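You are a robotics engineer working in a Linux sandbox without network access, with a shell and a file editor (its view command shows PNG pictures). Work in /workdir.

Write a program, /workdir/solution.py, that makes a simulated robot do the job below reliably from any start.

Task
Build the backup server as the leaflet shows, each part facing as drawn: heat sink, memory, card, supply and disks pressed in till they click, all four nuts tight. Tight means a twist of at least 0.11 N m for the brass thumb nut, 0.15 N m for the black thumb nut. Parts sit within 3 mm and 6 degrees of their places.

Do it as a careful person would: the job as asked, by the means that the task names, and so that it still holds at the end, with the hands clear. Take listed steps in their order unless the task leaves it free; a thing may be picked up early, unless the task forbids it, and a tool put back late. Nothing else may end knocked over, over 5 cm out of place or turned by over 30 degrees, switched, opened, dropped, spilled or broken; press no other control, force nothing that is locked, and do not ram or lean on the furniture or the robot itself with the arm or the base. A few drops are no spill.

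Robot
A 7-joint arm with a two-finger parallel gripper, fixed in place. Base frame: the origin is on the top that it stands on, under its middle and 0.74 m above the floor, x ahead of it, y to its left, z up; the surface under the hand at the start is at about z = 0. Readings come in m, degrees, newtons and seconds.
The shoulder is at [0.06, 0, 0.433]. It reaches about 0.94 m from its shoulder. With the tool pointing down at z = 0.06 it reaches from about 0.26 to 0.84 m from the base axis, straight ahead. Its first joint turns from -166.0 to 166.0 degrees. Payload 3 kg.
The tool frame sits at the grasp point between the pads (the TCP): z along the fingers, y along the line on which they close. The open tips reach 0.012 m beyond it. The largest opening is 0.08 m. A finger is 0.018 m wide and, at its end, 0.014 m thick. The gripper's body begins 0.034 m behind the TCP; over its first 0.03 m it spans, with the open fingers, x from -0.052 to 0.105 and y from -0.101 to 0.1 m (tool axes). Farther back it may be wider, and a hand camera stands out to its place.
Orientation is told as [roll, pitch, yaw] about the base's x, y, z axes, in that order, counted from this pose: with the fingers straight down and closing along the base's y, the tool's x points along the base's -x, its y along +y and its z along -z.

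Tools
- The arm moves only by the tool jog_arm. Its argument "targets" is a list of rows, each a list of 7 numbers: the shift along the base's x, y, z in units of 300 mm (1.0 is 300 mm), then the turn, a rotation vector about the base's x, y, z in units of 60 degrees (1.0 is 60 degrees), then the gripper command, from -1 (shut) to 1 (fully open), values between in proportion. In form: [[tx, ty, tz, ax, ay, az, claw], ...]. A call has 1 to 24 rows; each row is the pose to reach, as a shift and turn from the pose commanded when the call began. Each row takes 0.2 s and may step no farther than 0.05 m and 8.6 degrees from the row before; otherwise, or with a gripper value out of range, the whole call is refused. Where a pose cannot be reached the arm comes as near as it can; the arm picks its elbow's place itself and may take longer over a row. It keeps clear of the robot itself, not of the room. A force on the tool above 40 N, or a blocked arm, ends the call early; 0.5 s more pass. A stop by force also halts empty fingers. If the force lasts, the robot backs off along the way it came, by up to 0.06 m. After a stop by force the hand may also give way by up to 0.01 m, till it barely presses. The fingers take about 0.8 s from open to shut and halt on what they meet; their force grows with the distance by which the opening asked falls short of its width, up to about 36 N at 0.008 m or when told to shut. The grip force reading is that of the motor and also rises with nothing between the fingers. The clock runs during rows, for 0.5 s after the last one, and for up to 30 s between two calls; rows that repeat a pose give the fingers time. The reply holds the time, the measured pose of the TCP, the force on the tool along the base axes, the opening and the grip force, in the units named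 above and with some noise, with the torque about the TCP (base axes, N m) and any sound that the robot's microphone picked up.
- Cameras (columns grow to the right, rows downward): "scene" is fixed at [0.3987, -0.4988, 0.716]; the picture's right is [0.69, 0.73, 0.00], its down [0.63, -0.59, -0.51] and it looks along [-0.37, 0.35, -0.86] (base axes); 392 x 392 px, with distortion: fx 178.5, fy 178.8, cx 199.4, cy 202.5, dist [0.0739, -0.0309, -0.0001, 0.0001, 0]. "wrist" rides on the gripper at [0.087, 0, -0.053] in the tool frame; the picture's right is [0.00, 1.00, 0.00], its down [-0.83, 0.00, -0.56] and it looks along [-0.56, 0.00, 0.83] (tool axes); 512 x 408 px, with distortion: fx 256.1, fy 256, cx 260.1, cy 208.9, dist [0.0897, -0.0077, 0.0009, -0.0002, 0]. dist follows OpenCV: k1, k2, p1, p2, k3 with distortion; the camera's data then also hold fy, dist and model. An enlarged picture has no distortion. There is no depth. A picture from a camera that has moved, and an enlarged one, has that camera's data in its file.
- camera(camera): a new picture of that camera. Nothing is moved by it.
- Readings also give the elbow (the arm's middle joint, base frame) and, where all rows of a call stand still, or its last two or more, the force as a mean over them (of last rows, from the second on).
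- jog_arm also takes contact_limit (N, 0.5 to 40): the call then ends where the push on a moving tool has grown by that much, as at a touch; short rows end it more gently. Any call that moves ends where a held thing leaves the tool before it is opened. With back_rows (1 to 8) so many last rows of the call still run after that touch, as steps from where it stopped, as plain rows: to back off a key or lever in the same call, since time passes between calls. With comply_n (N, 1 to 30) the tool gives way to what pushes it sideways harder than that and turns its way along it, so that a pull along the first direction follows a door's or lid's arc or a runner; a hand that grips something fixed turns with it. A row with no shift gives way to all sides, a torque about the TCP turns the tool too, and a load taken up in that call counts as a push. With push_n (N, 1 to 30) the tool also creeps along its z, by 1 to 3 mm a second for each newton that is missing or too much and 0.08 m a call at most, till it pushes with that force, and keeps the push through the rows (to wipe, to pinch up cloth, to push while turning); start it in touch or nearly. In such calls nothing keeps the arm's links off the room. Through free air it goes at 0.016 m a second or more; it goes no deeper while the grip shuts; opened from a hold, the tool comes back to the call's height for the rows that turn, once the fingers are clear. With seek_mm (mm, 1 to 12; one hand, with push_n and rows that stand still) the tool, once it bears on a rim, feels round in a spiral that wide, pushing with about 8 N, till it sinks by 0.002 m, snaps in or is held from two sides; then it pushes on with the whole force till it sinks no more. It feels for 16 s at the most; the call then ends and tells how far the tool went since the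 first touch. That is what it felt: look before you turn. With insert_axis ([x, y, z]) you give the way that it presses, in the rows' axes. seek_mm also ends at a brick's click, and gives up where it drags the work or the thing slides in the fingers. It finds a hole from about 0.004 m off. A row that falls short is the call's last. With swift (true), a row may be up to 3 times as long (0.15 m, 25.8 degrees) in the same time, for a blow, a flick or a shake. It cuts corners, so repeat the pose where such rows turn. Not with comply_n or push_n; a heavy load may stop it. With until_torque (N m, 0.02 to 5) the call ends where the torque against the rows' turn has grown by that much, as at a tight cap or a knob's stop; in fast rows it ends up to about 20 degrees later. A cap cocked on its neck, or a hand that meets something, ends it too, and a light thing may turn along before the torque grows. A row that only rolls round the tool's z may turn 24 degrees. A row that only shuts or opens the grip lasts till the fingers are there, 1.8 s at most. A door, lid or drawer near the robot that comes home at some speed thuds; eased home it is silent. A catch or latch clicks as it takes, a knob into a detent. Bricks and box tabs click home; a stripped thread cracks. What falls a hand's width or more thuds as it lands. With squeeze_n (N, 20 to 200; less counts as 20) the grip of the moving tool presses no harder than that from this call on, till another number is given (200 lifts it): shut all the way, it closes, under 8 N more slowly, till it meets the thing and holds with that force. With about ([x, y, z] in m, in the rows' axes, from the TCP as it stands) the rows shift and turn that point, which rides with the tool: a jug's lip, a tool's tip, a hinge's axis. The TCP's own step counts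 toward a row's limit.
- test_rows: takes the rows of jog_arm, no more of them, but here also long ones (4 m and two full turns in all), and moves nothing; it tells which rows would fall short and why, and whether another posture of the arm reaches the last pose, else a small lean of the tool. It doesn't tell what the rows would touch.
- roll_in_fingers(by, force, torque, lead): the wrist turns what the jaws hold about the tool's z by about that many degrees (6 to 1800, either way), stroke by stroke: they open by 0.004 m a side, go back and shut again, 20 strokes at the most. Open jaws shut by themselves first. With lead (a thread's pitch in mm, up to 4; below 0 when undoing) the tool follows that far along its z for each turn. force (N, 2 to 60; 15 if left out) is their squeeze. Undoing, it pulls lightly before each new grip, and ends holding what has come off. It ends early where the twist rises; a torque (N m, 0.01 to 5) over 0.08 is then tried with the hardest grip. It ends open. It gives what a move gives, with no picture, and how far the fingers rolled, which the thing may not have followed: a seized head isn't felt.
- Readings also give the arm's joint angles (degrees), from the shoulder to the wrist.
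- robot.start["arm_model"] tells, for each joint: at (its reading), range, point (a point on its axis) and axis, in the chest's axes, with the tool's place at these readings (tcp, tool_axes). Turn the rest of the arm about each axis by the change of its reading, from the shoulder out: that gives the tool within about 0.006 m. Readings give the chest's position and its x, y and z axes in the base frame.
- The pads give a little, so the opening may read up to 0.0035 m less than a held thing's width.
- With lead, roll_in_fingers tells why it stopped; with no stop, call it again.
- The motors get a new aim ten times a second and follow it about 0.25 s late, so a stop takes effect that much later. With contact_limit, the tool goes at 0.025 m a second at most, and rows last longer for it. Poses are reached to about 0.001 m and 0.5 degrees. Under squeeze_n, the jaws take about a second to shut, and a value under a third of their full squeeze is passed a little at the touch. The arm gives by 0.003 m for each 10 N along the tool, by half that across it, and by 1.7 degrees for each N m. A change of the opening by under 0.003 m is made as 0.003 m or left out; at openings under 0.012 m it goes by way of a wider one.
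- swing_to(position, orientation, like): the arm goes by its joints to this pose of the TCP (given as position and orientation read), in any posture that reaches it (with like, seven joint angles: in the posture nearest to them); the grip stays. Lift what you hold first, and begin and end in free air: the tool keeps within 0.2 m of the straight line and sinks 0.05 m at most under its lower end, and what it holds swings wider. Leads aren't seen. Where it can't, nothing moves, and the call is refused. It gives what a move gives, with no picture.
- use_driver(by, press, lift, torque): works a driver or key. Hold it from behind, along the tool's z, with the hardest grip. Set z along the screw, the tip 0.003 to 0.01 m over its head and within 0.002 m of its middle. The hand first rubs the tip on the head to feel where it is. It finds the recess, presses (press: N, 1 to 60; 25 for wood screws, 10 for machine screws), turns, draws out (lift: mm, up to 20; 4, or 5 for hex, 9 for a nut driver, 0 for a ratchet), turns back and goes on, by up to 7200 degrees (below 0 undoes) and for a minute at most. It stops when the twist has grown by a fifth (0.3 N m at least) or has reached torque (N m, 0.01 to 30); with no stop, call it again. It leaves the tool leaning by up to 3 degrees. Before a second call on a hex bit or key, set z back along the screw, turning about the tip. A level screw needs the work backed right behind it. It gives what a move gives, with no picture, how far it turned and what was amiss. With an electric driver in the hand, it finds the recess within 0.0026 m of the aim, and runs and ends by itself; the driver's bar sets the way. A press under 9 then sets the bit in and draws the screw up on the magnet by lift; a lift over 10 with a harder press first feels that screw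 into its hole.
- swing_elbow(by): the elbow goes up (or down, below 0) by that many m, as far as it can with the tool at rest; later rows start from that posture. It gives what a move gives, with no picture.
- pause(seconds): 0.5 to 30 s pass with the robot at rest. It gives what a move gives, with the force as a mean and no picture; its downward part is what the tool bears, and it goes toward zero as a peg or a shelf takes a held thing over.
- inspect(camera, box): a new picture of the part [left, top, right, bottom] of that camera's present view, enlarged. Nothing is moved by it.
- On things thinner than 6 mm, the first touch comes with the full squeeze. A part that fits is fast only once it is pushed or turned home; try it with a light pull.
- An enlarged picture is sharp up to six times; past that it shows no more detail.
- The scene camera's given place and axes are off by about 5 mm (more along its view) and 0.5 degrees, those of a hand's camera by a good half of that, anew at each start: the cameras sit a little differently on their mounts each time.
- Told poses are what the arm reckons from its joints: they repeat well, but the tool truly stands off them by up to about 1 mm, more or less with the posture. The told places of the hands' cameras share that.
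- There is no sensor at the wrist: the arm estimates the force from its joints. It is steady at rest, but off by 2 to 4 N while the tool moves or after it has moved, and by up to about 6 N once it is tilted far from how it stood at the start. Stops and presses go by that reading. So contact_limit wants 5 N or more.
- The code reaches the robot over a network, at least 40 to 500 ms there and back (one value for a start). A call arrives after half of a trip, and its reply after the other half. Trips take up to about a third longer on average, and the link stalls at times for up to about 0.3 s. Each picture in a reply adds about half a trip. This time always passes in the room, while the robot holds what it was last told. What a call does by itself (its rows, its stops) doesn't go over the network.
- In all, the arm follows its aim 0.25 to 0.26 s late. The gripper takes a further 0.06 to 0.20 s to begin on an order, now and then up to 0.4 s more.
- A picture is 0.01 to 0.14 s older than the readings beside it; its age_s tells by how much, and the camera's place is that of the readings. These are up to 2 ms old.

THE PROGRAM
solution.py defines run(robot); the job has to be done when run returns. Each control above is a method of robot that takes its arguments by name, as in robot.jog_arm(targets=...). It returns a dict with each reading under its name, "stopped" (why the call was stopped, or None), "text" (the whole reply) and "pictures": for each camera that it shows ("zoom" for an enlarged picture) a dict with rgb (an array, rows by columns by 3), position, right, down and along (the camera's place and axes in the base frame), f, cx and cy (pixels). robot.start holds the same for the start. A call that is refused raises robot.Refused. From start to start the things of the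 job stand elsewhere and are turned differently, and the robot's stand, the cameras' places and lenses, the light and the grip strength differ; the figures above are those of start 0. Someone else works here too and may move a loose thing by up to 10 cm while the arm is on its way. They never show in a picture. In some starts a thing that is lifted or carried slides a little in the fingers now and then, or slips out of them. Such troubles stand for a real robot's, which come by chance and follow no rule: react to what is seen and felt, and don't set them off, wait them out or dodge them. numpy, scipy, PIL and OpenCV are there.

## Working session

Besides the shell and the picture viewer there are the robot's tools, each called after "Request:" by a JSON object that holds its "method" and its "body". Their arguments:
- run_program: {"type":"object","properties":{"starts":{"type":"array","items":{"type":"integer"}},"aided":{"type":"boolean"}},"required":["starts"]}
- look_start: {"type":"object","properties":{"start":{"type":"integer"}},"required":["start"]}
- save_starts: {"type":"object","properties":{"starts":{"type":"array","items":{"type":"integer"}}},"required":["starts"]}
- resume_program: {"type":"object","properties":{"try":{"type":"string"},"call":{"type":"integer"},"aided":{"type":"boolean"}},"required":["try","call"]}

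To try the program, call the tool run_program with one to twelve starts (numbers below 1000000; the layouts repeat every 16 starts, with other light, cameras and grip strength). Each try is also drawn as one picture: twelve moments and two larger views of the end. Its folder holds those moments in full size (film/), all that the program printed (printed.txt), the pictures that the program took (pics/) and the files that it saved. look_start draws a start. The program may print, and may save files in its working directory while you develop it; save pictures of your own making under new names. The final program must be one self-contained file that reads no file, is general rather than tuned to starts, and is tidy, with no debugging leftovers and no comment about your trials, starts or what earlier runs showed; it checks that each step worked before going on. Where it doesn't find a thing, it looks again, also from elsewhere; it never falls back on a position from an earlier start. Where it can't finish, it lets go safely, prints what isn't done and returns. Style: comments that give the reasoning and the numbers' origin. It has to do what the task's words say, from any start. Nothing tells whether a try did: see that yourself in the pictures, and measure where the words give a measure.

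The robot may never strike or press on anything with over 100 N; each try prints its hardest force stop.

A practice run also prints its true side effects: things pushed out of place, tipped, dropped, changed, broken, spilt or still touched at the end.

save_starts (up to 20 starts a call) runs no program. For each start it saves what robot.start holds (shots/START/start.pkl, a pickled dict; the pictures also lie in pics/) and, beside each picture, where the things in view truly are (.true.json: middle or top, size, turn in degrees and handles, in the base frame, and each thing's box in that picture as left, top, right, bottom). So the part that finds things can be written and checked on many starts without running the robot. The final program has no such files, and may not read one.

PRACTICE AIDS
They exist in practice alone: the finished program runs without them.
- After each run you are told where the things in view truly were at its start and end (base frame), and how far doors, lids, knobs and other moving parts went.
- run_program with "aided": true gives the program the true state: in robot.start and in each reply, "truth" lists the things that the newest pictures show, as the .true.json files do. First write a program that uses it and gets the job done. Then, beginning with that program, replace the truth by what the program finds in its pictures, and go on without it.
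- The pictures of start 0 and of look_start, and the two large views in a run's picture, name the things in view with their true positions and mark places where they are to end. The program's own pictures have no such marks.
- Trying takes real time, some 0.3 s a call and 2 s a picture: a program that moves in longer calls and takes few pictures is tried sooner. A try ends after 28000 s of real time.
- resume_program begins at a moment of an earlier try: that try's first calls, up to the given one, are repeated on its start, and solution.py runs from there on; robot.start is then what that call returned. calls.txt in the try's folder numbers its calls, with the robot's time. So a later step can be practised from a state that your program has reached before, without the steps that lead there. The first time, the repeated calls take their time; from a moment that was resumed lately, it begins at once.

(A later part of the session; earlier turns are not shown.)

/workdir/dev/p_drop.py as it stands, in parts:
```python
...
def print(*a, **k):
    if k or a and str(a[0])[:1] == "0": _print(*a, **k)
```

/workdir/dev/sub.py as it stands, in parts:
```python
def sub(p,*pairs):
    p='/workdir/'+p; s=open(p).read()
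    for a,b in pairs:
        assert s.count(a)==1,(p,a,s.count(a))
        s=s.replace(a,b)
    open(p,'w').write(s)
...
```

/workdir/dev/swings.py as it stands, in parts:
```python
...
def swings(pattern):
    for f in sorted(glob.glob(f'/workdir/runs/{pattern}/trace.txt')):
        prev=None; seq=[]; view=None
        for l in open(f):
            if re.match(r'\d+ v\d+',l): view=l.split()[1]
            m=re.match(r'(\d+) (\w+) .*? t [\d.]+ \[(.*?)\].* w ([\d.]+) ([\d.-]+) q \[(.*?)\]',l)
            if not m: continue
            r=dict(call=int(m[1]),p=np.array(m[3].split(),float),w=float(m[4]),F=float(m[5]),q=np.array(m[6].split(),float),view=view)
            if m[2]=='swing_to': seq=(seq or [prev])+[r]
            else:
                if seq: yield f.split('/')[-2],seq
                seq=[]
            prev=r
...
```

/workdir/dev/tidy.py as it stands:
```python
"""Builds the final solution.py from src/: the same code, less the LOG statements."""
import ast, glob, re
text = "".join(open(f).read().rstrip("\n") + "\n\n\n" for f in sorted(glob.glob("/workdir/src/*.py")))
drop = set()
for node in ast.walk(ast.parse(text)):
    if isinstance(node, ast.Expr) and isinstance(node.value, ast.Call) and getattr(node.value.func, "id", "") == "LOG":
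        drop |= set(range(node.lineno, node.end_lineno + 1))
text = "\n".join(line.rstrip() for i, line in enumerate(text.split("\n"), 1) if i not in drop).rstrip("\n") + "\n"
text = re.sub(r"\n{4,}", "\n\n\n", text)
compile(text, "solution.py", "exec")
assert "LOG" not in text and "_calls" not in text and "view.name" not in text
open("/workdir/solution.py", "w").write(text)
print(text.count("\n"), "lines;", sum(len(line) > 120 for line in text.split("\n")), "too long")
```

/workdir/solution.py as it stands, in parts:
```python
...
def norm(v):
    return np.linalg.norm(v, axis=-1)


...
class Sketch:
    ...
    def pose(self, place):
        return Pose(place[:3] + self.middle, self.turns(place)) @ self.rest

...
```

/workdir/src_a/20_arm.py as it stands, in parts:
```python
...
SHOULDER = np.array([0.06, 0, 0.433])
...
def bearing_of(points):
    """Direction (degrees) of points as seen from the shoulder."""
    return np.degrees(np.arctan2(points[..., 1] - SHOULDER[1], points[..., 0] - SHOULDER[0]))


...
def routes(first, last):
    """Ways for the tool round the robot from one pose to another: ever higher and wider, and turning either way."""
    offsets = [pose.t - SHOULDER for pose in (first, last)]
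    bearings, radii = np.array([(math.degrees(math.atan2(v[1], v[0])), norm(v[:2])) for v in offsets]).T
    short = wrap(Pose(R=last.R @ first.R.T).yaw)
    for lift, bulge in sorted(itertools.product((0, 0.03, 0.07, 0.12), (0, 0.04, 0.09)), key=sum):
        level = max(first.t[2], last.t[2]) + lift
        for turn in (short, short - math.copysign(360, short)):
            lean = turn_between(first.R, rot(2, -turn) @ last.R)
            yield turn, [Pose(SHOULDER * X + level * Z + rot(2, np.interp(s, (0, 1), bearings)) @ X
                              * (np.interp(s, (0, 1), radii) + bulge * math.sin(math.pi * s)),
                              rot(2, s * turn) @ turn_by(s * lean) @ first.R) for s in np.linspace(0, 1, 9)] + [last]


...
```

```bash
cd /workdir && grep -H -i -E "force on the tool|blocked|above 40|by force" runs/042_*/trace.txt | sed -e 's/runs\/042_start//' -e 's/\/trace.txt//' | cut -c1-420 | head -40
```

```text
65:115 jog_arm 12 {'contact_limit': 7} t 184.8 [272.5  61.5  33.4] [0.3, -0.2, 92.9] F [0.3, -2.8, 6.0] T [0.38, -0.23, 0.01] w 0.0217 40.6 q [ -27   40   20  154 -134   18   30] | roll: [120.0, -280.0] / stopped in row 12: the force on the tool changed by as much as was asked; the commanded pose now lies on the row's line, as far along as the tool got
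65:146 jog_arm 11 {'contact_limit': 7} t 228.2 [228.9  95.3  45.6] [-0.1, -0.2, -162.2] F [-0.7, -0.8, -1.4] T [0.16, -0.23, 0.26] w 0.0166 40.7 q [  -8   36   16  157 -143   15  -50] | roll: [50.0, -20.0] / stopped in row 8: the force on the tool changed by as much as was asked; the commanded pose now lies on the row's line, as far along as the tool got
65:298 jog_arm 6 {'contact_limit': 7} t 628.0 [361.  334.   27.7] [0.3, -6.2, -159.1] F [-0.3, -0.3, 1.6] T [0.08, -0.04, 0.1] w 0.0168 41.3 q [   5   50   31  129  -64   26 -111] | roll: [320.0, -100.0] / stopped in row 6: the force on the tool changed by as much as was asked; the commanded pose now lies on the row's line, as far along as the tool got
65:325 jog_arm 6 {'contact_limit': 7} t 684.0 [204.5 301.5  63.9] [0.3, -47.4, -44.9] F [-1.4, 0.7, 2.2] T [0.11, -0.25, 0.13] w 0.0168 40.6 q [  44   42   31  137  -70   68 -176] | roll: [330.0, -30.0] / stopped in row 5: the force on the tool changed by as much as was asked; the commanded pose now lies on the row's line, as far along as the tool got
65:355 jog_arm 10 {'contact_limit': 7} t 725.9 [328.9  -6.2  46.7] [-0.1, 0.5, -57.3] F [0.2, 0.3, -1.4] T [0.0, -0.18, 0.04] w 0.0166 41.2 q [ -17   36    2  145 -136    2 -182] | roll: [360.0, -60.0] / stopped in row 7: the force on the tool changed by as much as was asked; the commanded pose now lies on the row's line, as far along as the tool got
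65:456 jog_arm 10 {'contact_limit': 7} t 1026.2 [254.2  11.4  33.4] [0.1, -0.8, -177.2] F [0.6, -0.2, 1.5] T [0.06, -0.18, 0.04] w 0.0328 41.4 q [ -23   38   10  154 -149   13  -49] | roll: [70.0, -160.0] / stopped in row 10: the force on the tool changed by as much as was asked; the commanded pose now lies on the row's line, as far along as the tool got
65:484 jog_arm 7 {'contact_limit': 7} t 1068.0 [254.3  11.1  59.1] [0.3, -0.5, -177.2] F [0.6, -0.7, -0.8] T [0.04, -0.13, 0.01] w 0.0456 40.4 q [ -28   32   12  158 -143   12  -56] | roll: [70.0, -60.0] / stopped in row 7: the force on the tool changed by as much as was asked; the commanded pose now lies on the row's line, as far along as the tool got
65:517 jog_arm 8 {'contact_limit': 7} t 1128.0 [309.6  61.9  52.9] [0.1, -0.3, 2.8] F [0.2, -0.4, 1.0] T [0.05, -0.22, 0.09] w 0.0672 40.4 q [   7   35    0  144 -159    0 -197] | roll: [360.0, -10.0] / stopped in row 3: the force on the tool changed by as much as was asked; the commanded pose now lies on the row's line, as far along as the tool got
65:556 jog_arm 8 {'contact_limit': 7} t 1192.2 [332.8  62.8  52.1] [0.1, 0.0, 3.5] F [-0.2, -0.1, 3.4] T [0.03, -0.21, -0.2] w 0.0672 40.8 q [   9   37   -2  140 -158   -4 -198] | roll: [360.0, -10.0] / stopped in row 5: the force on the tool changed by as much as was asked; the commanded pose now lies on the row's line, as far along as the tool got
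65:595 jog_arm 8 {'contact_limit': 7} t 1243.1 [263.   95.3  67.8] [-0.9, 0.4, -176.8] F [-2.0, -1.8, 3.5] T [0.11, -0.27, -0.06] w 0.0132 41.0 q [  -7   31   13  156 -138    8  -41] | roll: [210.0, -200.0] / stopped in row 5: the force on the tool changed by as much as was asked; the commanded pose now lies on the row's line, as far along as the tool got
65:631 jog_arm 11 {'contact_limit': 7} t 1302.7 [390.   53.6  43. ] [0.1, 0.3, -87.1] F [0.1, -0.5, -2.6] T [0.14, -0.1, -0.06] w 0.044 41.3 q [   9   41   -9  132 -140   -9 -130] | roll: [310.0, -100.0] / stopped in row 10: the force on the tool changed by as much as was asked; the commanded pose now lies on the row's line, as far along as the tool got
65:684 jog_arm 17 {'contact_limit': 7} t 1368.8 [271.4 -49.7  54.6] [0.2, -0.2, 3.1] F [-0.8, -0.1, 1.2] T [0.01, -0.35, -0.11] w 0.0142 40.8 q [ -52   35   17  156 -136   13   95] | roll: [60.0, -340.0] / stopped in row 17: the force on the tool changed by as much as was asked; the commanded pose now lies on the row's line, as far along as the tool got
65:722 jog_arm 17 {'contact_limit': 7} t 1429.3 [371.1 -45.4  54.2] [0.3, 0.3, 3.1] F [-1.0, -0.6, 0.7] T [0.02, -0.29, -0.02] w 0.0142 41.0 q [ -37   35   11  147 -103    7   72] | roll: [50.0, -350.0] / stopped in row 17: the force on the tool changed by as much as was asked; the commanded pose now lies on the row's line, as far along as the tool got
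65:766 jog_arm 17 {'contact_limit': 7} t 1499.8 [ 262.1 -138.6  105. ] [0.2, 0.3, 3.0] F [-1.1, -0.6, 4.1] T [0.03, -0.06, -0.01] w 0.0698 41.2 q [ -44   22   -6  156 -125   -3   72] | roll: [70.0, -330.0] / stopped in row 17: the force on the tool changed by as much as was asked; the commanded pose now lies on the row's line, as far along as the tool got
65:806 jog_arm 17 {'contact_limit': 7} t 1562.5 [ 287.6 -137.8  103. ] [0.4, 0.0, 3.0] F [-0.1, 0.2, 1.5] T [0.03, -0.12, 0.06] w 0.07 40.9 q [  61   49  -60  163  105   43 -100] | roll: [230.0, -120.0] / stopped in row 17: the force on the tool changed by as much as was asked; the commanded pose now lies on the row's line, as far along as the tool got
65:842 jog_arm 17 {'contact_limit': 7} t 1616.3 [ 314.5 -136.6  102.9] [0.7, 0.6, 3.5] F [-0.6, 0.1, 0.0] T [0.03, -0.21, 0.04] w 0.07 40.9 q [ 64  54 -62 160 102  47 -95] | roll: [210.0, -120.0] / stopped in row 17: the force on the tool changed by as much as was asked; the commanded pose now lies on the row's line, as far along as the tool got
65:879 jog_arm 17 {'contact_limit': 7} t 1671.2 [ 340.3 -152.7  123.8] [0.2, -0.1, 3.0] F [-0.5, 0.7, 1.1] T [-0.16, -0.25, 0.07] w 0.03 41.0 q [ 68  61 -68 158  99  56 -91] | roll: [210.0, -120.0] / stopped in row 17: the force on the tool changed by as much as was asked; the commanded pose now lies on the row's line, as far along as the tool got
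65:911 jog_arm 17 {'contact_limit': 7} t 1723.5 [ 366.7 -151.6  123.8] [0.1, 0.5, 3.4] F [-0.5, 0.0, 0.3] T [0.02, -0.3, -0.2] w 0.03 41.1 q [ 70  70 -70 155  99  63 -87] | roll: [200.0, -120.0] / stopped in row 17: the force on the tool changed by as much as was asked; the commanded pose now lies on the row's line, as far along as the tool got
65:942 jog_arm 17 {'contact_limit': 7} t 1773.0 [ 393.8 -150.3  123.4] [0.5, 0.2, 3.1] F [0.1, -0.3, 1.8] T [-0.03, -0.12, 0.13] w 0.03 41.2 q [ 70  75 -71 151  99  68 -84] | roll: [200.0, -130.0] / stopped in row 17: the force on the tool changed by as much as was asked; the commanded pose now lies on the row's line, as far along as the tool got
65:944 jog_arm 6 {'push_n': 20, 'insert_axis': [0, 0, -1]} t 1776.1 [ 393.3 -149.9  122.4] [0.3, 0.1, 3.1] F [-1.6, 2.6, 1.5] T [-0.18, -0.3, -0.01] w 0.03 40.2 q [ 70  74 -71 151  99  68 -84] | mean force: [-0.5, 0.82, 12.81] / roll: [200.0, -130.0] / heard: snap / stops so far: 1, the hardest at 40 N / stopped in row 3: the force on the tool passed its limit at 40 N (the readings are from after the stop); the comma
65:975 jog_arm 15 {'contact_limit': 7} t 1824.1 [ 324.6 -111.9  124.8] [0.8, -0.2, 2.9] F [0.3, -0.3, 0.4] T [0.09, -0.26, -0.12] w 0.0146 40.8 q [ 79  62 -69 163 102  59 -85] | roll: [200.0, -130.0] / stops so far: 1, the hardest at 40 N / stopped in row 15: the force on the tool changed by as much as was asked; the commanded pose now lies on the row's line, as far along as the tool got
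65:1011 jog_arm 11 {'contact_limit': 7} t 1870.5 [ 235.4 -115.9  146.9] [0.3, 0.1, 2.9] F [-2.7, 1.0, 2.2] T [-0.05, -0.37, -0.07] w 0.0218 40.9 q [ -51   13   34  164  127   -9 -148] | roll: [310.0, -100.0] / stops so far: 1, the hardest at 40 N / stopped in row 7: the force on the tool changed by as much as was asked; the commanded pose now lies on the row's line, as far along as the tool got
65:1123 jog_arm 10 {'contact_limit': 7} t 2163.2 [ 412.6 -107.   146.9] [0.0, -0.5, 2.1] F [1.1, -0.1, -2.6] T [-0.15, -0.3, 0.17] w 0.0211 41.3 q [ -1  13 -11 160  21   8 -34] | roll: [190.0, -240.0] / stops so far: 1, the hardest at 40 N / stopped in row 7: the force on the tool changed by as much as was asked; the commanded pose now lies on the row's line, as far along as the tool got
66:109 jog_arm 12 {'contact_limit': 7} t 171.9 [281.5 103.5  32.6] [0.0, 0.1, 87.3] F [0.3, -0.5, 0.0] T [0.02, -0.03, 0.01] w 0.0221 32.9 q [  -6   39   12  149 -135   11   52] | roll: [110.0, -300.0] / stopped in row 12: the force on the tool changed by as much as was asked; the commanded pose now lies on the row's line, as far along as the tool got
66:140 jog_arm 11 {'contact_limit': 7} t 213.4 [242.1 140.8  46.1] [1.1, -0.3, -167.5] F [-0.2, -1.3, 2.0] T [-0.03, 0.09, 0.14] w 0.0166 32.8 q [  14   35    8  151 -138    8  -33] | roll: [70.0, -40.0] / stopped in row 8: the force on the tool changed by as much as was asked; the commanded pose now lies on the row's line, as far along as the tool got
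66:290 jog_arm 7 {'contact_limit': 7} t 605.8 [371.  393.4  24. ] [-1.8, 38.3, 57.7] F [0.9, -1.0, 3.2] T [0.16, -0.07, 0.15] w 0.0161 33.2 q [ 26  62  30  95 -34  73  16] | roll: [150.0, -240.0] / stopped in row 5: the force on the tool changed by as much as was asked; the commanded pose now lies on the row's line, as far along as the tool got
66:319 jog_arm 7 {'contact_limit': 7} t 667.1 [217.  351.6  62.8] [1.2, 58.1, 45.8] F [0.9, -0.4, 3.6] T [0.19, 0.06, -0.14] w 0.0169 33.6 q [  7  73  51 108 -35  87  41] | roll: [150.0, -260.0] / stopped in row 5: the force on the tool changed by as much as was asked; the commanded pose now lies on the row's line, as far along as the tool got
66:345 jog_arm 10 {'contact_limit': 7} t 705.1 [332.5  28.4  46. ] [0.3, -0.4, 57.4] F [0.7, -0.1, 2.4] T [-0.15, 0.03, 0.25] w 0.0166 32.7 q [ -54   44   34  153 -115   24   31] | roll: [120.0, -310.0] / stopped in row 7: the force on the tool changed by as much as was asked; the commanded pose now lies on the row's line, as far along as the tool got
66:498 jog_arm 6 {'contact_limit': 7} t 1064.9 [209.8 420.2  32.1] [-0.1, -13.6, 90.7] F [0.6, 1.2, 2.4] T [-0.13, -0.03, 0.1] w 0.0323 32.3 q [   0   67   48  132 -115   34   49] | roll: [80.0, -340.0] / stopped in row 5: the force on the tool changed by as much as was asked; the commanded pose now lies on the row's line, as far along as the tool got
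66:527 jog_arm 10 {'contact_limit': 7} t 1110.9 [257.9  53.8  33.5] [-0.1, 0.1, 178.1] F [0.7, 0.2, 2.8] T [-0.04, 0.1, 0.23] w 0.0329 33.2 q [ -21   39   15  154 -143   16  -43] | roll: [130.0, -200.0] / stopped in row 10: the force on the tool changed by as much as was asked; the commanded pose now lies on the row's line, as far along as the tool got
66:555 jog_arm 7 {'contact_limit': 7} t 1150.1 [258.8  53.7  58. ] [0.4, -0.2, 177.2] F [0.6, 0.8, 0.5] T [0.13, 0.21, 0.15] w 0.0457 33.2 q [ -21   33   15  157 -138   13  -47] | roll: [200.0, -200.0] / stopped in row 6: the force on the tool changed by as much as was asked; the commanded pose now lies on the row's line, as far along as the tool got
66:589 jog_arm 8 {'contact_limit': 7} t 1209.5 [318.7  99.   52. ] [-0.2, -0.5, -3.2] F [0.4, -0.2, 4.5] T [0.1, 0.04, 0.15] w 0.0673 33.2 q [ -29   38   28  152 -115   19  112] | roll: [40.0, -360.0] / stopped in row 6: the force on the tool changed by as much as was asked; the commanded pose now lies on the row's line, as far along as the tool got
66:626 jog_arm 8 {'contact_limit': 7} t 1269.2 [341.1  98.1  51.6] [0.3, -0.4, -2.7] F [-0.1, -0.4, 4.0] T [0.08, 0.0, 0.18] w 0.0673 32.8 q [ -34   40   31  150 -110   20  104] | roll: [40.0, -360.0] / stopped in row 5: the force on the tool changed by as much as was asked; the commanded pose now lies on the row's line, as far along as the tool got
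66:667 jog_arm 8 {'contact_limit': 7} t 1328.7 [275.8 136.5  66.3] [0.8, 0.4, -2.7] F [1.4, -0.1, 3.7] T [0.07, 0.14, 0.22] w 0.0133 32.4 q [ 57  31  -8 152 126   6 -74] | roll: [240.0, -170.0] / stopped in row 5: the force on the tool changed by as much as was asked; the commanded pose now lies on the row's line, as far along as the tool got
66:705 jog_arm 11 {'contact_limit': 7} t 1388.0 [397.3  79.6  42.2] [0.2, 0.1, -92.6] F [1.1, -0.1, 0.7] T [-0.01, 0.22, 0.2] w 0.0439 33.0 q [ 88  59 -49 146 106  42  39] | roll: [80.0, -260.0] / stopped in row 10: the force on the tool changed by as much as was asked; the commanded pose now lies on the row's line, as far along as the tool got
66:754 jog_arm 17 {'contact_limit': 7} t 1453.0 [269.7 -10.1  61.4] [-0.2, 0.2, -3.1] F [0.3, 0.6, 1.1] T [-0.12, 0.06, 0.21] w 0.0141 32.8 q [  28   32  -12  156  141   10 -120] | roll: [270.0, -160.0] / stopped in row 16: the force on the tool changed by as much as was asked; the commanded pose now lies on the row's line, as far along as the tool got
66:793 jog_arm 16 {'contact_limit': 7} t 1494.3 [369.9 -14.1  54.2] [-0.4, -0.2, -2.5] F [1.4, 0.0, 2.2] T [0.09, 0.15, 0.17] w 0.0143 33.3 q [   2   37    6  140  131   -6 -121] | roll: [270.0, -130.0] / stopped in row 16: the force on the tool changed by as much as was asked; the commanded pose now lies on the row's line, as far along as the tool got
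66:847 jog_arm 17 {'contact_limit': 7} t 1554.3 [ 251.  -115.7  123.5] [0.2, 0.4, -2.6] F [0.4, -0.2, 0.5] T [0.01, -0.02, 0.03] w 0.03 33.0 q [ -23   17   10  162  122   -3 -132] | roll: [300.0, -100.0] / stopped in row 17: the force on the tool changed by as much as was asked; the commanded pose now lies on the row's line, as far along as the tool got
66:893 jog_arm 17 {'contact_limit': 7} t 1614.8 [276.8 -99.  103.1] [0.1, 0.5, -2.5] F [0.7, 1.1, 7.2] T [0.11, -0.07, 0.14] w 0.0701 33.4 q [ -16   23    6  155  134   -3 -141] | roll: [300.0, -100.0] / stopped in row 17: the force on the tool changed by as much as was asked; the commanded pose now lies on the row's line, as far along as the tool got
66:941 jog_arm 17 {'contact_limit': 7} t 1678.6 [302.4 -99.7 102.4] [0.1, 0.7, -2.8] F [1.8, 9.3, -3.9] T [-0.88, 0.2, 1.14] w 0.0701 32.8 q [ -22   26   12  150  135   -8 -143] | roll: [290.0, -110.0] / heard: snap / stopped in row 17: the force on the tool changed by as much as was asked; the commanded pose now lies on the row's line, as far along as the tool got
```

```bash
cd /workdir && sed -n 246,330p src/50_handling.py
```

```text
                continue
            tool = thing.pose @ grip.tool
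            LOG("pick", kind.name, "off plan", (tool.t - planned.t) / MM, turn_between(planned.R, tool.R))
            if (norm(tool.t - planned.t) < 0.01 and norm(turn_between(planned.R, tool.R)) < 8
                    and self.ease(tool.shifted(0.001 * Z), Clearance(scene.obstacles(thing), arm.opening)) > 0):
                break
            self.rise()
        else:
            raise Hindered("the " + kind.name + " is not seen the same way twice")
        self.take(thing, grip)
        self.rise()
        return goal

    def take(self, thing, grip):
        """Brings the open fingers round a part, shuts them and lifts it a little."""
        arm, tool, is_rough = self.arm, thing.pose @ grip.tool, grip.square is not None
        arm.settle(tool @ Pose(-0.02 * Z))
        # A part that lies flat offers so little that the tips go down till they touch the ground.
        to_ground = 0.003 * Z * (is_rough and thing.middle[2] - thing.lowest < 0.004)
        touched = arm.shift(tool.t - arm.pose.t - to_ground, step=0.004, contact_limit=TOUCH)
        if touched and norm(tool.t - arm.pose.t) > 0.003:
            self.leave(thing, grip, "the fingers met something beside the ")
        arm.set_opening(0)
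        LOG("  gripped", arm.width / MM, (arm.pose.t - tool.t) / MM)
        # The pads give by up to 3.5 mm. In a rough grip the part may turn, and be caught by any narrower spot.
        if not (0.002 if is_rough else grip.width - 0.0045) < arm.width < grip.width + 0.003:
            self.leave(thing, grip, "the fingers did not close on the ")
        self.bench = self.bench or thing.flattened()[0].pose
        self.held, self.taken, arm.has_lost_load = thing, thing.pose.inv @ arm.pose, False
        self.grip = Grip(self.taken, arm.width + 0.001 if is_rough else grip.width)
        if arm.shift(0.025 * Z, step=0.005, **{"contact_limit": 2 * TOUCH} if is_rough else {}):
            self.shed(True)
            raise Hindered("the " + thing.kind.name + " does not come free")
        thing.level, thing.views = None, []
        self.check_load()
        if is_rough and not self.find_in_fingers(grip.tool.inv @ grip.square):
            self.shed(True)
            raise Hindered("the " + thing.kind.name + " is not seen in the fingers")

    def leave(self, thing, grip, reason):
        """Draws back from a part that is not as it seemed, and that therefore has to be found anew."""
        self.arm.set_opening(grip.opening(PLAY))
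        self.back_off()
        self.scene.lose(thing)
        raise Hindered(reason + thing.kind.name)

    def find_in_fingers(self, squaring):
        """Measures a part in a rough grip, for the pads may have turned it square to them; returns whether it could."""
        kind, pads, tool = self.held.kind, self.taken @ Pose(PAD_POINT * Z), self.arm.pose
        view = self.scene.close_up(self.held_pose() @ kind.shape.corners, 0.018, self.held)
        guesses = [(0, tool @ (self.taken @ Pose().towards(squaring, share)).inv) for share in (0, 0.5, 1)]
        # A small part may also have spun round between them, which is believed only if it fits clearly better.
        for yaw, slide in itertools.product(range(-90, 91, 30), (0, -0.005, 0.005)) if kind.shape.radius < 0.04 else ():
            point = tool @ (PAD_POINT * Z)
            guesses.append((0.06, Pose(point + slide * tool.R[:, 0], rot(2, yaw)) @ guesses[2][1].shifted(-point)))
        found = [self.scene.measure(kind, guess, [view], (1.5, 1.5, 1.5, 3, 3, 4), pads) for _, guess in guesses]
        pose, sureness = found[np.argmax([fitted[1] - doubt for fitted, (doubt, _) in zip(found, guesses)])]
        LOG("  rough", view.name, [round(float(f[1]), 2) for f in found], (self.held_pose().inv @ pose).t / MM, turn_between(self.held_pose().R, pose.R))
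        if sureness > 0.4:
            self.grip.tool = self.taken = pose.inv @ tool
        return sureness > 0.3

    def held_pose(self):
        return self.arm.pose @ self.grip.tool.inv

    def has_dropped(self):
        return self.held is not None and (self.arm.has_lost_load
                                          or self.arm.width < min(self.grip.width - 0.006, self.grip.width / 2))

    def check_load(self):
        if self.has_dropped():
            raise Trouble("the " + self.held.kind.name + " slipped out")

    def look_at_load(self, in_doubt=False):
        """Measures how the part sits in the fingers now; returns whether it could."""
        self.check_load()
        thing, kind, pads = self.held, self.held.kind, self.taken @ Pose(PAD_POINT * Z)
        before = thing.pose = self.arm.pose @ self.taken.inv
        view = self.scene.close_up(before @ kind.shape.corners, 0.018, thing)
        # Colours are not asked for here, since shiny faces turn dark under the hand.
        pose, sureness = fit(kind.shape, before, [view], (0.7, 0.7, 0.5, 0.7, 0.8, 1.1), pads)
        LOG("  load", view.name, sureness, (before.inv @ pose).t / MM, turn_between(np.eye(3), (before.inv @ pose).R))
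        # Between the pads a part can only slide in their plane (mm) and turn about the closing line.
        slides = itertools.product((0, -6, 6), (0, 5, 10, 15, 20, -5), (0, -10, 10, -20, 20))
        to_beat, in_sight = sureness + 0.06, view.cover(kind.shape, before) + 0.01
```

```bash
cd /workdir && grep -H -E "passed its limit|was blocked" runs/042_*/trace.txt | sed -e 's/runs\/042_start//' -e 's/\/trace.txt//' -e 's/ F \[.* w / w /' -e 's/roll: [^/]*\///' -e 's/(the readings.*//' -e 's/; the commanded.*//' -e 's/stops so far[^/]*\///' | cut -c1-260 | head -30
```

```text
65:944 jog_arm 6 {'push_n': 20, 'insert_axis': [0, 0, -1]} t 1776.1 [ 393.3 -149.9  122.4] [0.3, 0.1, 3.1] w 0.03 40.2 q [ 70  74 -71 151  99  68 -84] | mean force: [-0.5, 0.82, 12.81] /  heard: snap /  stopped in row 3: the force on the tool passed its limit 
68:183 jog_arm 15 {'until_torque': 0.27} t 326.1 [196.  146.3  44.3] [-0.1, -19.7, 158.1] w 0.0168 33.1 q [  -8   47   42  166   56  -18 -183] |   stopped in row 15: the force on the tool passed its limit at 47 N 
69:1120 jog_arm 19 {'until_torque': 0.31} t 2170.5 [ 228.4 -114.3  147. ] [0.0, -3.9, 74.5] w 0.0215 44.5 q [ -24   12  -34  169 -112  -10  -21] |   stopped in row 11: the arm was blocked (arm near the robot's body)
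71:627 jog_arm 2 {} t 1291.7 [ 82.2 408.2  32.1] [0.3, -6.6, 25.5] w 0.0 30.7 q [100  40  -6 146  15  -9  55] | mean force: [0.51, -1.73, 4.26] /   stopped in row 1: the force on the tool passed its limit at 40 N 
71:1740 jog_arm 6 {'push_n': 28, 'insert_axis': [0, 0, -1]} t 3231.7 [225.6 149.2  59.8] [-0.1, 0.7, 179.0] w 0.0133 40.1 q [  21   32    7  153 -146    7   -6] | mean force: [-1.15, -2.97, 18.77] /  heard: snap /  stopped in row 3: the force on the tool passe
71:1927 jog_arm 6 {'push_n': 12, 'insert_axis': [0, 0, -1]} t 3487.8 [211.1 -86.8 102.6] [0.1, -7.2, 179.1] w 0.0699 40.1 q [ -8  24   1 162 132  -2  43] |   stopped in row 1: the force on the tool passed its limit at 41 N 
71:3067 jog_arm 19 {'until_torque': 0.31} t 4969.0 [201.4 -57.8 147.9] [0.5, 43.7, -26.1] w 0.0 31.1 q [-12   8 -11 168   5  48  -2] |   stopped in row 11: the force on the tool passed its limit at 43 N 
72:775 jog_arm 16 {'contact_limit': 7} t 1633.2 [305.9 -75.8  54.1] [0.1, 23.5, 46.0] w 0.0497 35.4 q [-36  31  15 155 -82  30  15] |   stopped in row 16: the force on the tool passed its limit at 40 N 
73:1536 jog_arm 2 {} t 2763.2 [159.5 364.6  30.1] [0.1, -0.1, 0.6] w 0.041 2.1 q [ 75  39   6 148  32  -8  47] | mean force: [-1.93, -0.93, 2.49] /   stopped in row 1: the force on the tool passed its limit at 40 N 
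75:875 jog_arm 6 {'push_n': 20, 'insert_axis': [0, 0, -1]} t 1435.8 [ 348.5 -174.1  122.7] [0.1, 0.3, -1.7] w 0.03 36.2 q [-117  -64  111  155   97   58  -87] | mean force: [-0.27, 3.35, 14.47] /  heard: snap /  stopped in row 3: the force on the tool passed i
78:1549 jog_arm 16 {'until_torque': 0.31} t 3170.9 [187.4 -68.9 148.2] [0.3, 43.6, -82.4] w 0.0 27.7 q [-143  -28  109  170   62   66  -18] |   stopped in row 16: the force on the tool passed its limit at 51 N 
```

```bash
cd /workdir && export OPENBLAS_NUM_THREADS=1 && cp src_b/20_arm.py src/20_arm.py && rm -rf src_a src_b && cat > /tmp/e.py <<'EOF'
exec(open('/workdir/dev/sub.py').read())
sub('src/20_arm.py',
('''    offsets = [pose.t - SHOULDER for pose in (first, last)]
    bearings, radii = np.array([(math.degrees(math.atan2(v[1], v[0])), norm(v[:2])) for v in offsets]).T
''','''    ends = np.array([first.t, last.t])
    bearings, radii = bearing_of(ends), norm((ends - SHOULDER)[:, :2])
'''))
EOF
python3 /tmp/e.py && python3 dev/tidy.py && python3 dev/lint.py solution.py | grep -v ^unused; diff solution_043.txt solution.py; python3 - <<'EOF'
import numpy as np
a={};b={}
exec(open('/workdir/solution_043.txt').read(),a); exec(open('/workdir/solution.py').read(),b)
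r=np.random.default_rng(0); worst=0
for _ in range(20):
    p,q=r.uniform([0,-.5,.1],[.6,.5,.3],(2,3)); y=r.uniform(-180,180,2)
    out=[np.array([[np.r_[x.t,x.R.ravel()] for x in route] for _,route in m['routes'](m['Pose'](p,m['tool_turn'](y[0],10)),m['Pose'](q,m['tool_turn'](y[1])))]) for m in (a,b)]
    worst=max(worst,abs(out[0]-out[1]).max())
print('routes differ by',worst)
EOF
timeout 500 python3 dev/t_smoke.py 2>&1 | tail -5; rm -rf src_044; cp -r src src_044; cp solution.py solution_044.txt
```

```text
2730 lines; 0 too long
245a246,250
> def bearing_of(points):
>     """Direction (degrees) of points as seen from the shoulder."""
>     return np.degrees(np.arctan2(points[..., 1] - SHOULDER[1], points[..., 0] - SHOULDER[0]))
> 
> 
376c381,382
<     """Corner postures of a clear path in joint space, or None. Low paths with a wide berth are tried first."""
---
>     """Corner postures of a clear path in joint space, or None. First tried are low paths with a wide berth that
>     swing little beyond their ends, so that a load stays over the table."""
379c385
<     end_gaps = clearance.of_postures(ends)
---
>     end_gaps, end_bearings = clearance.of_postures(ends), bearing_of(end_tcp)
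387c393,394
<         if tcp[:, 2].max() > end_tcp[:, 2].max() + headroom or mast_gaps(q).min() < least_to_mast:
---
>         if (abs(bearing_of(tcp) - end_bearings.mean()).max() > np.ptp(end_bearings) / 2 + overshoot
>                 or tcp[:, 2].max() > end_tcp[:, 2].max() + headroom or mast_gaps(q).min() < least_to_mast):
398,399c405,408
<         q = start + (goal - start) * random.uniform(-0.1, 1.1)
<         q += random.normal(0, 1, 7) * [15, 12, 15, 10, 20, 15, 25] * random.uniform(0.3, 2) - [0, 8, 0, 4, 0, 0, 0]
---
>         share = random.uniform(-0.1, 1.1)
>         q = start + (goal - start) * share
>         q += random.normal(0, 1, 7) * [0, 12, 15, 10, 20, 15, 25] * random.uniform(0.3, 2) - [0, 8, 0, 4, 0, 0, 0]
>         q[0] += wrap(random.normal(np.interp(share, (0, 1), end_bearings), overshoot / 3) - bearing_of(forward(q)[0]))
402c411,412
<     for berth, headroom, rounds in ((0.03, 0.1, 120), (0.02, 0.14, 200), (0.018, 0.3, 200), (0.010, 1, 400)):
---
>     for berth, headroom, overshoot, rounds in ((0.03, 0.08, 12, 300), (0.02, 0.12, 20, 400), (0.018, 0.3, 35, 300),
>                                                (0.010, 1, 90, 400)):
428,429c438,439
<     offsets = [pose.t - SHOULDER for pose in (first, last)]
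<     bearings, radii = np.array([(math.degrees(math.atan2(v[1], v[0])), norm(v[:2])) for v in offsets]).T
---
>     ends = np.array([first.t, last.t])
>     bearings, radii = bearing_of(ends), norm((ends - SHOULDER)[:, :2])
routes differ by 8.326672684688674e-17
  depth -0.07 1.35
=> [ 0.021 -0.551  0.182]
  load v125 0.63 [-0.145 -0.245 -0.219] [0.125 0.081 0.142]
  depth -0.26 0.85
=> [-0.143 -0.037 -0.371]
```

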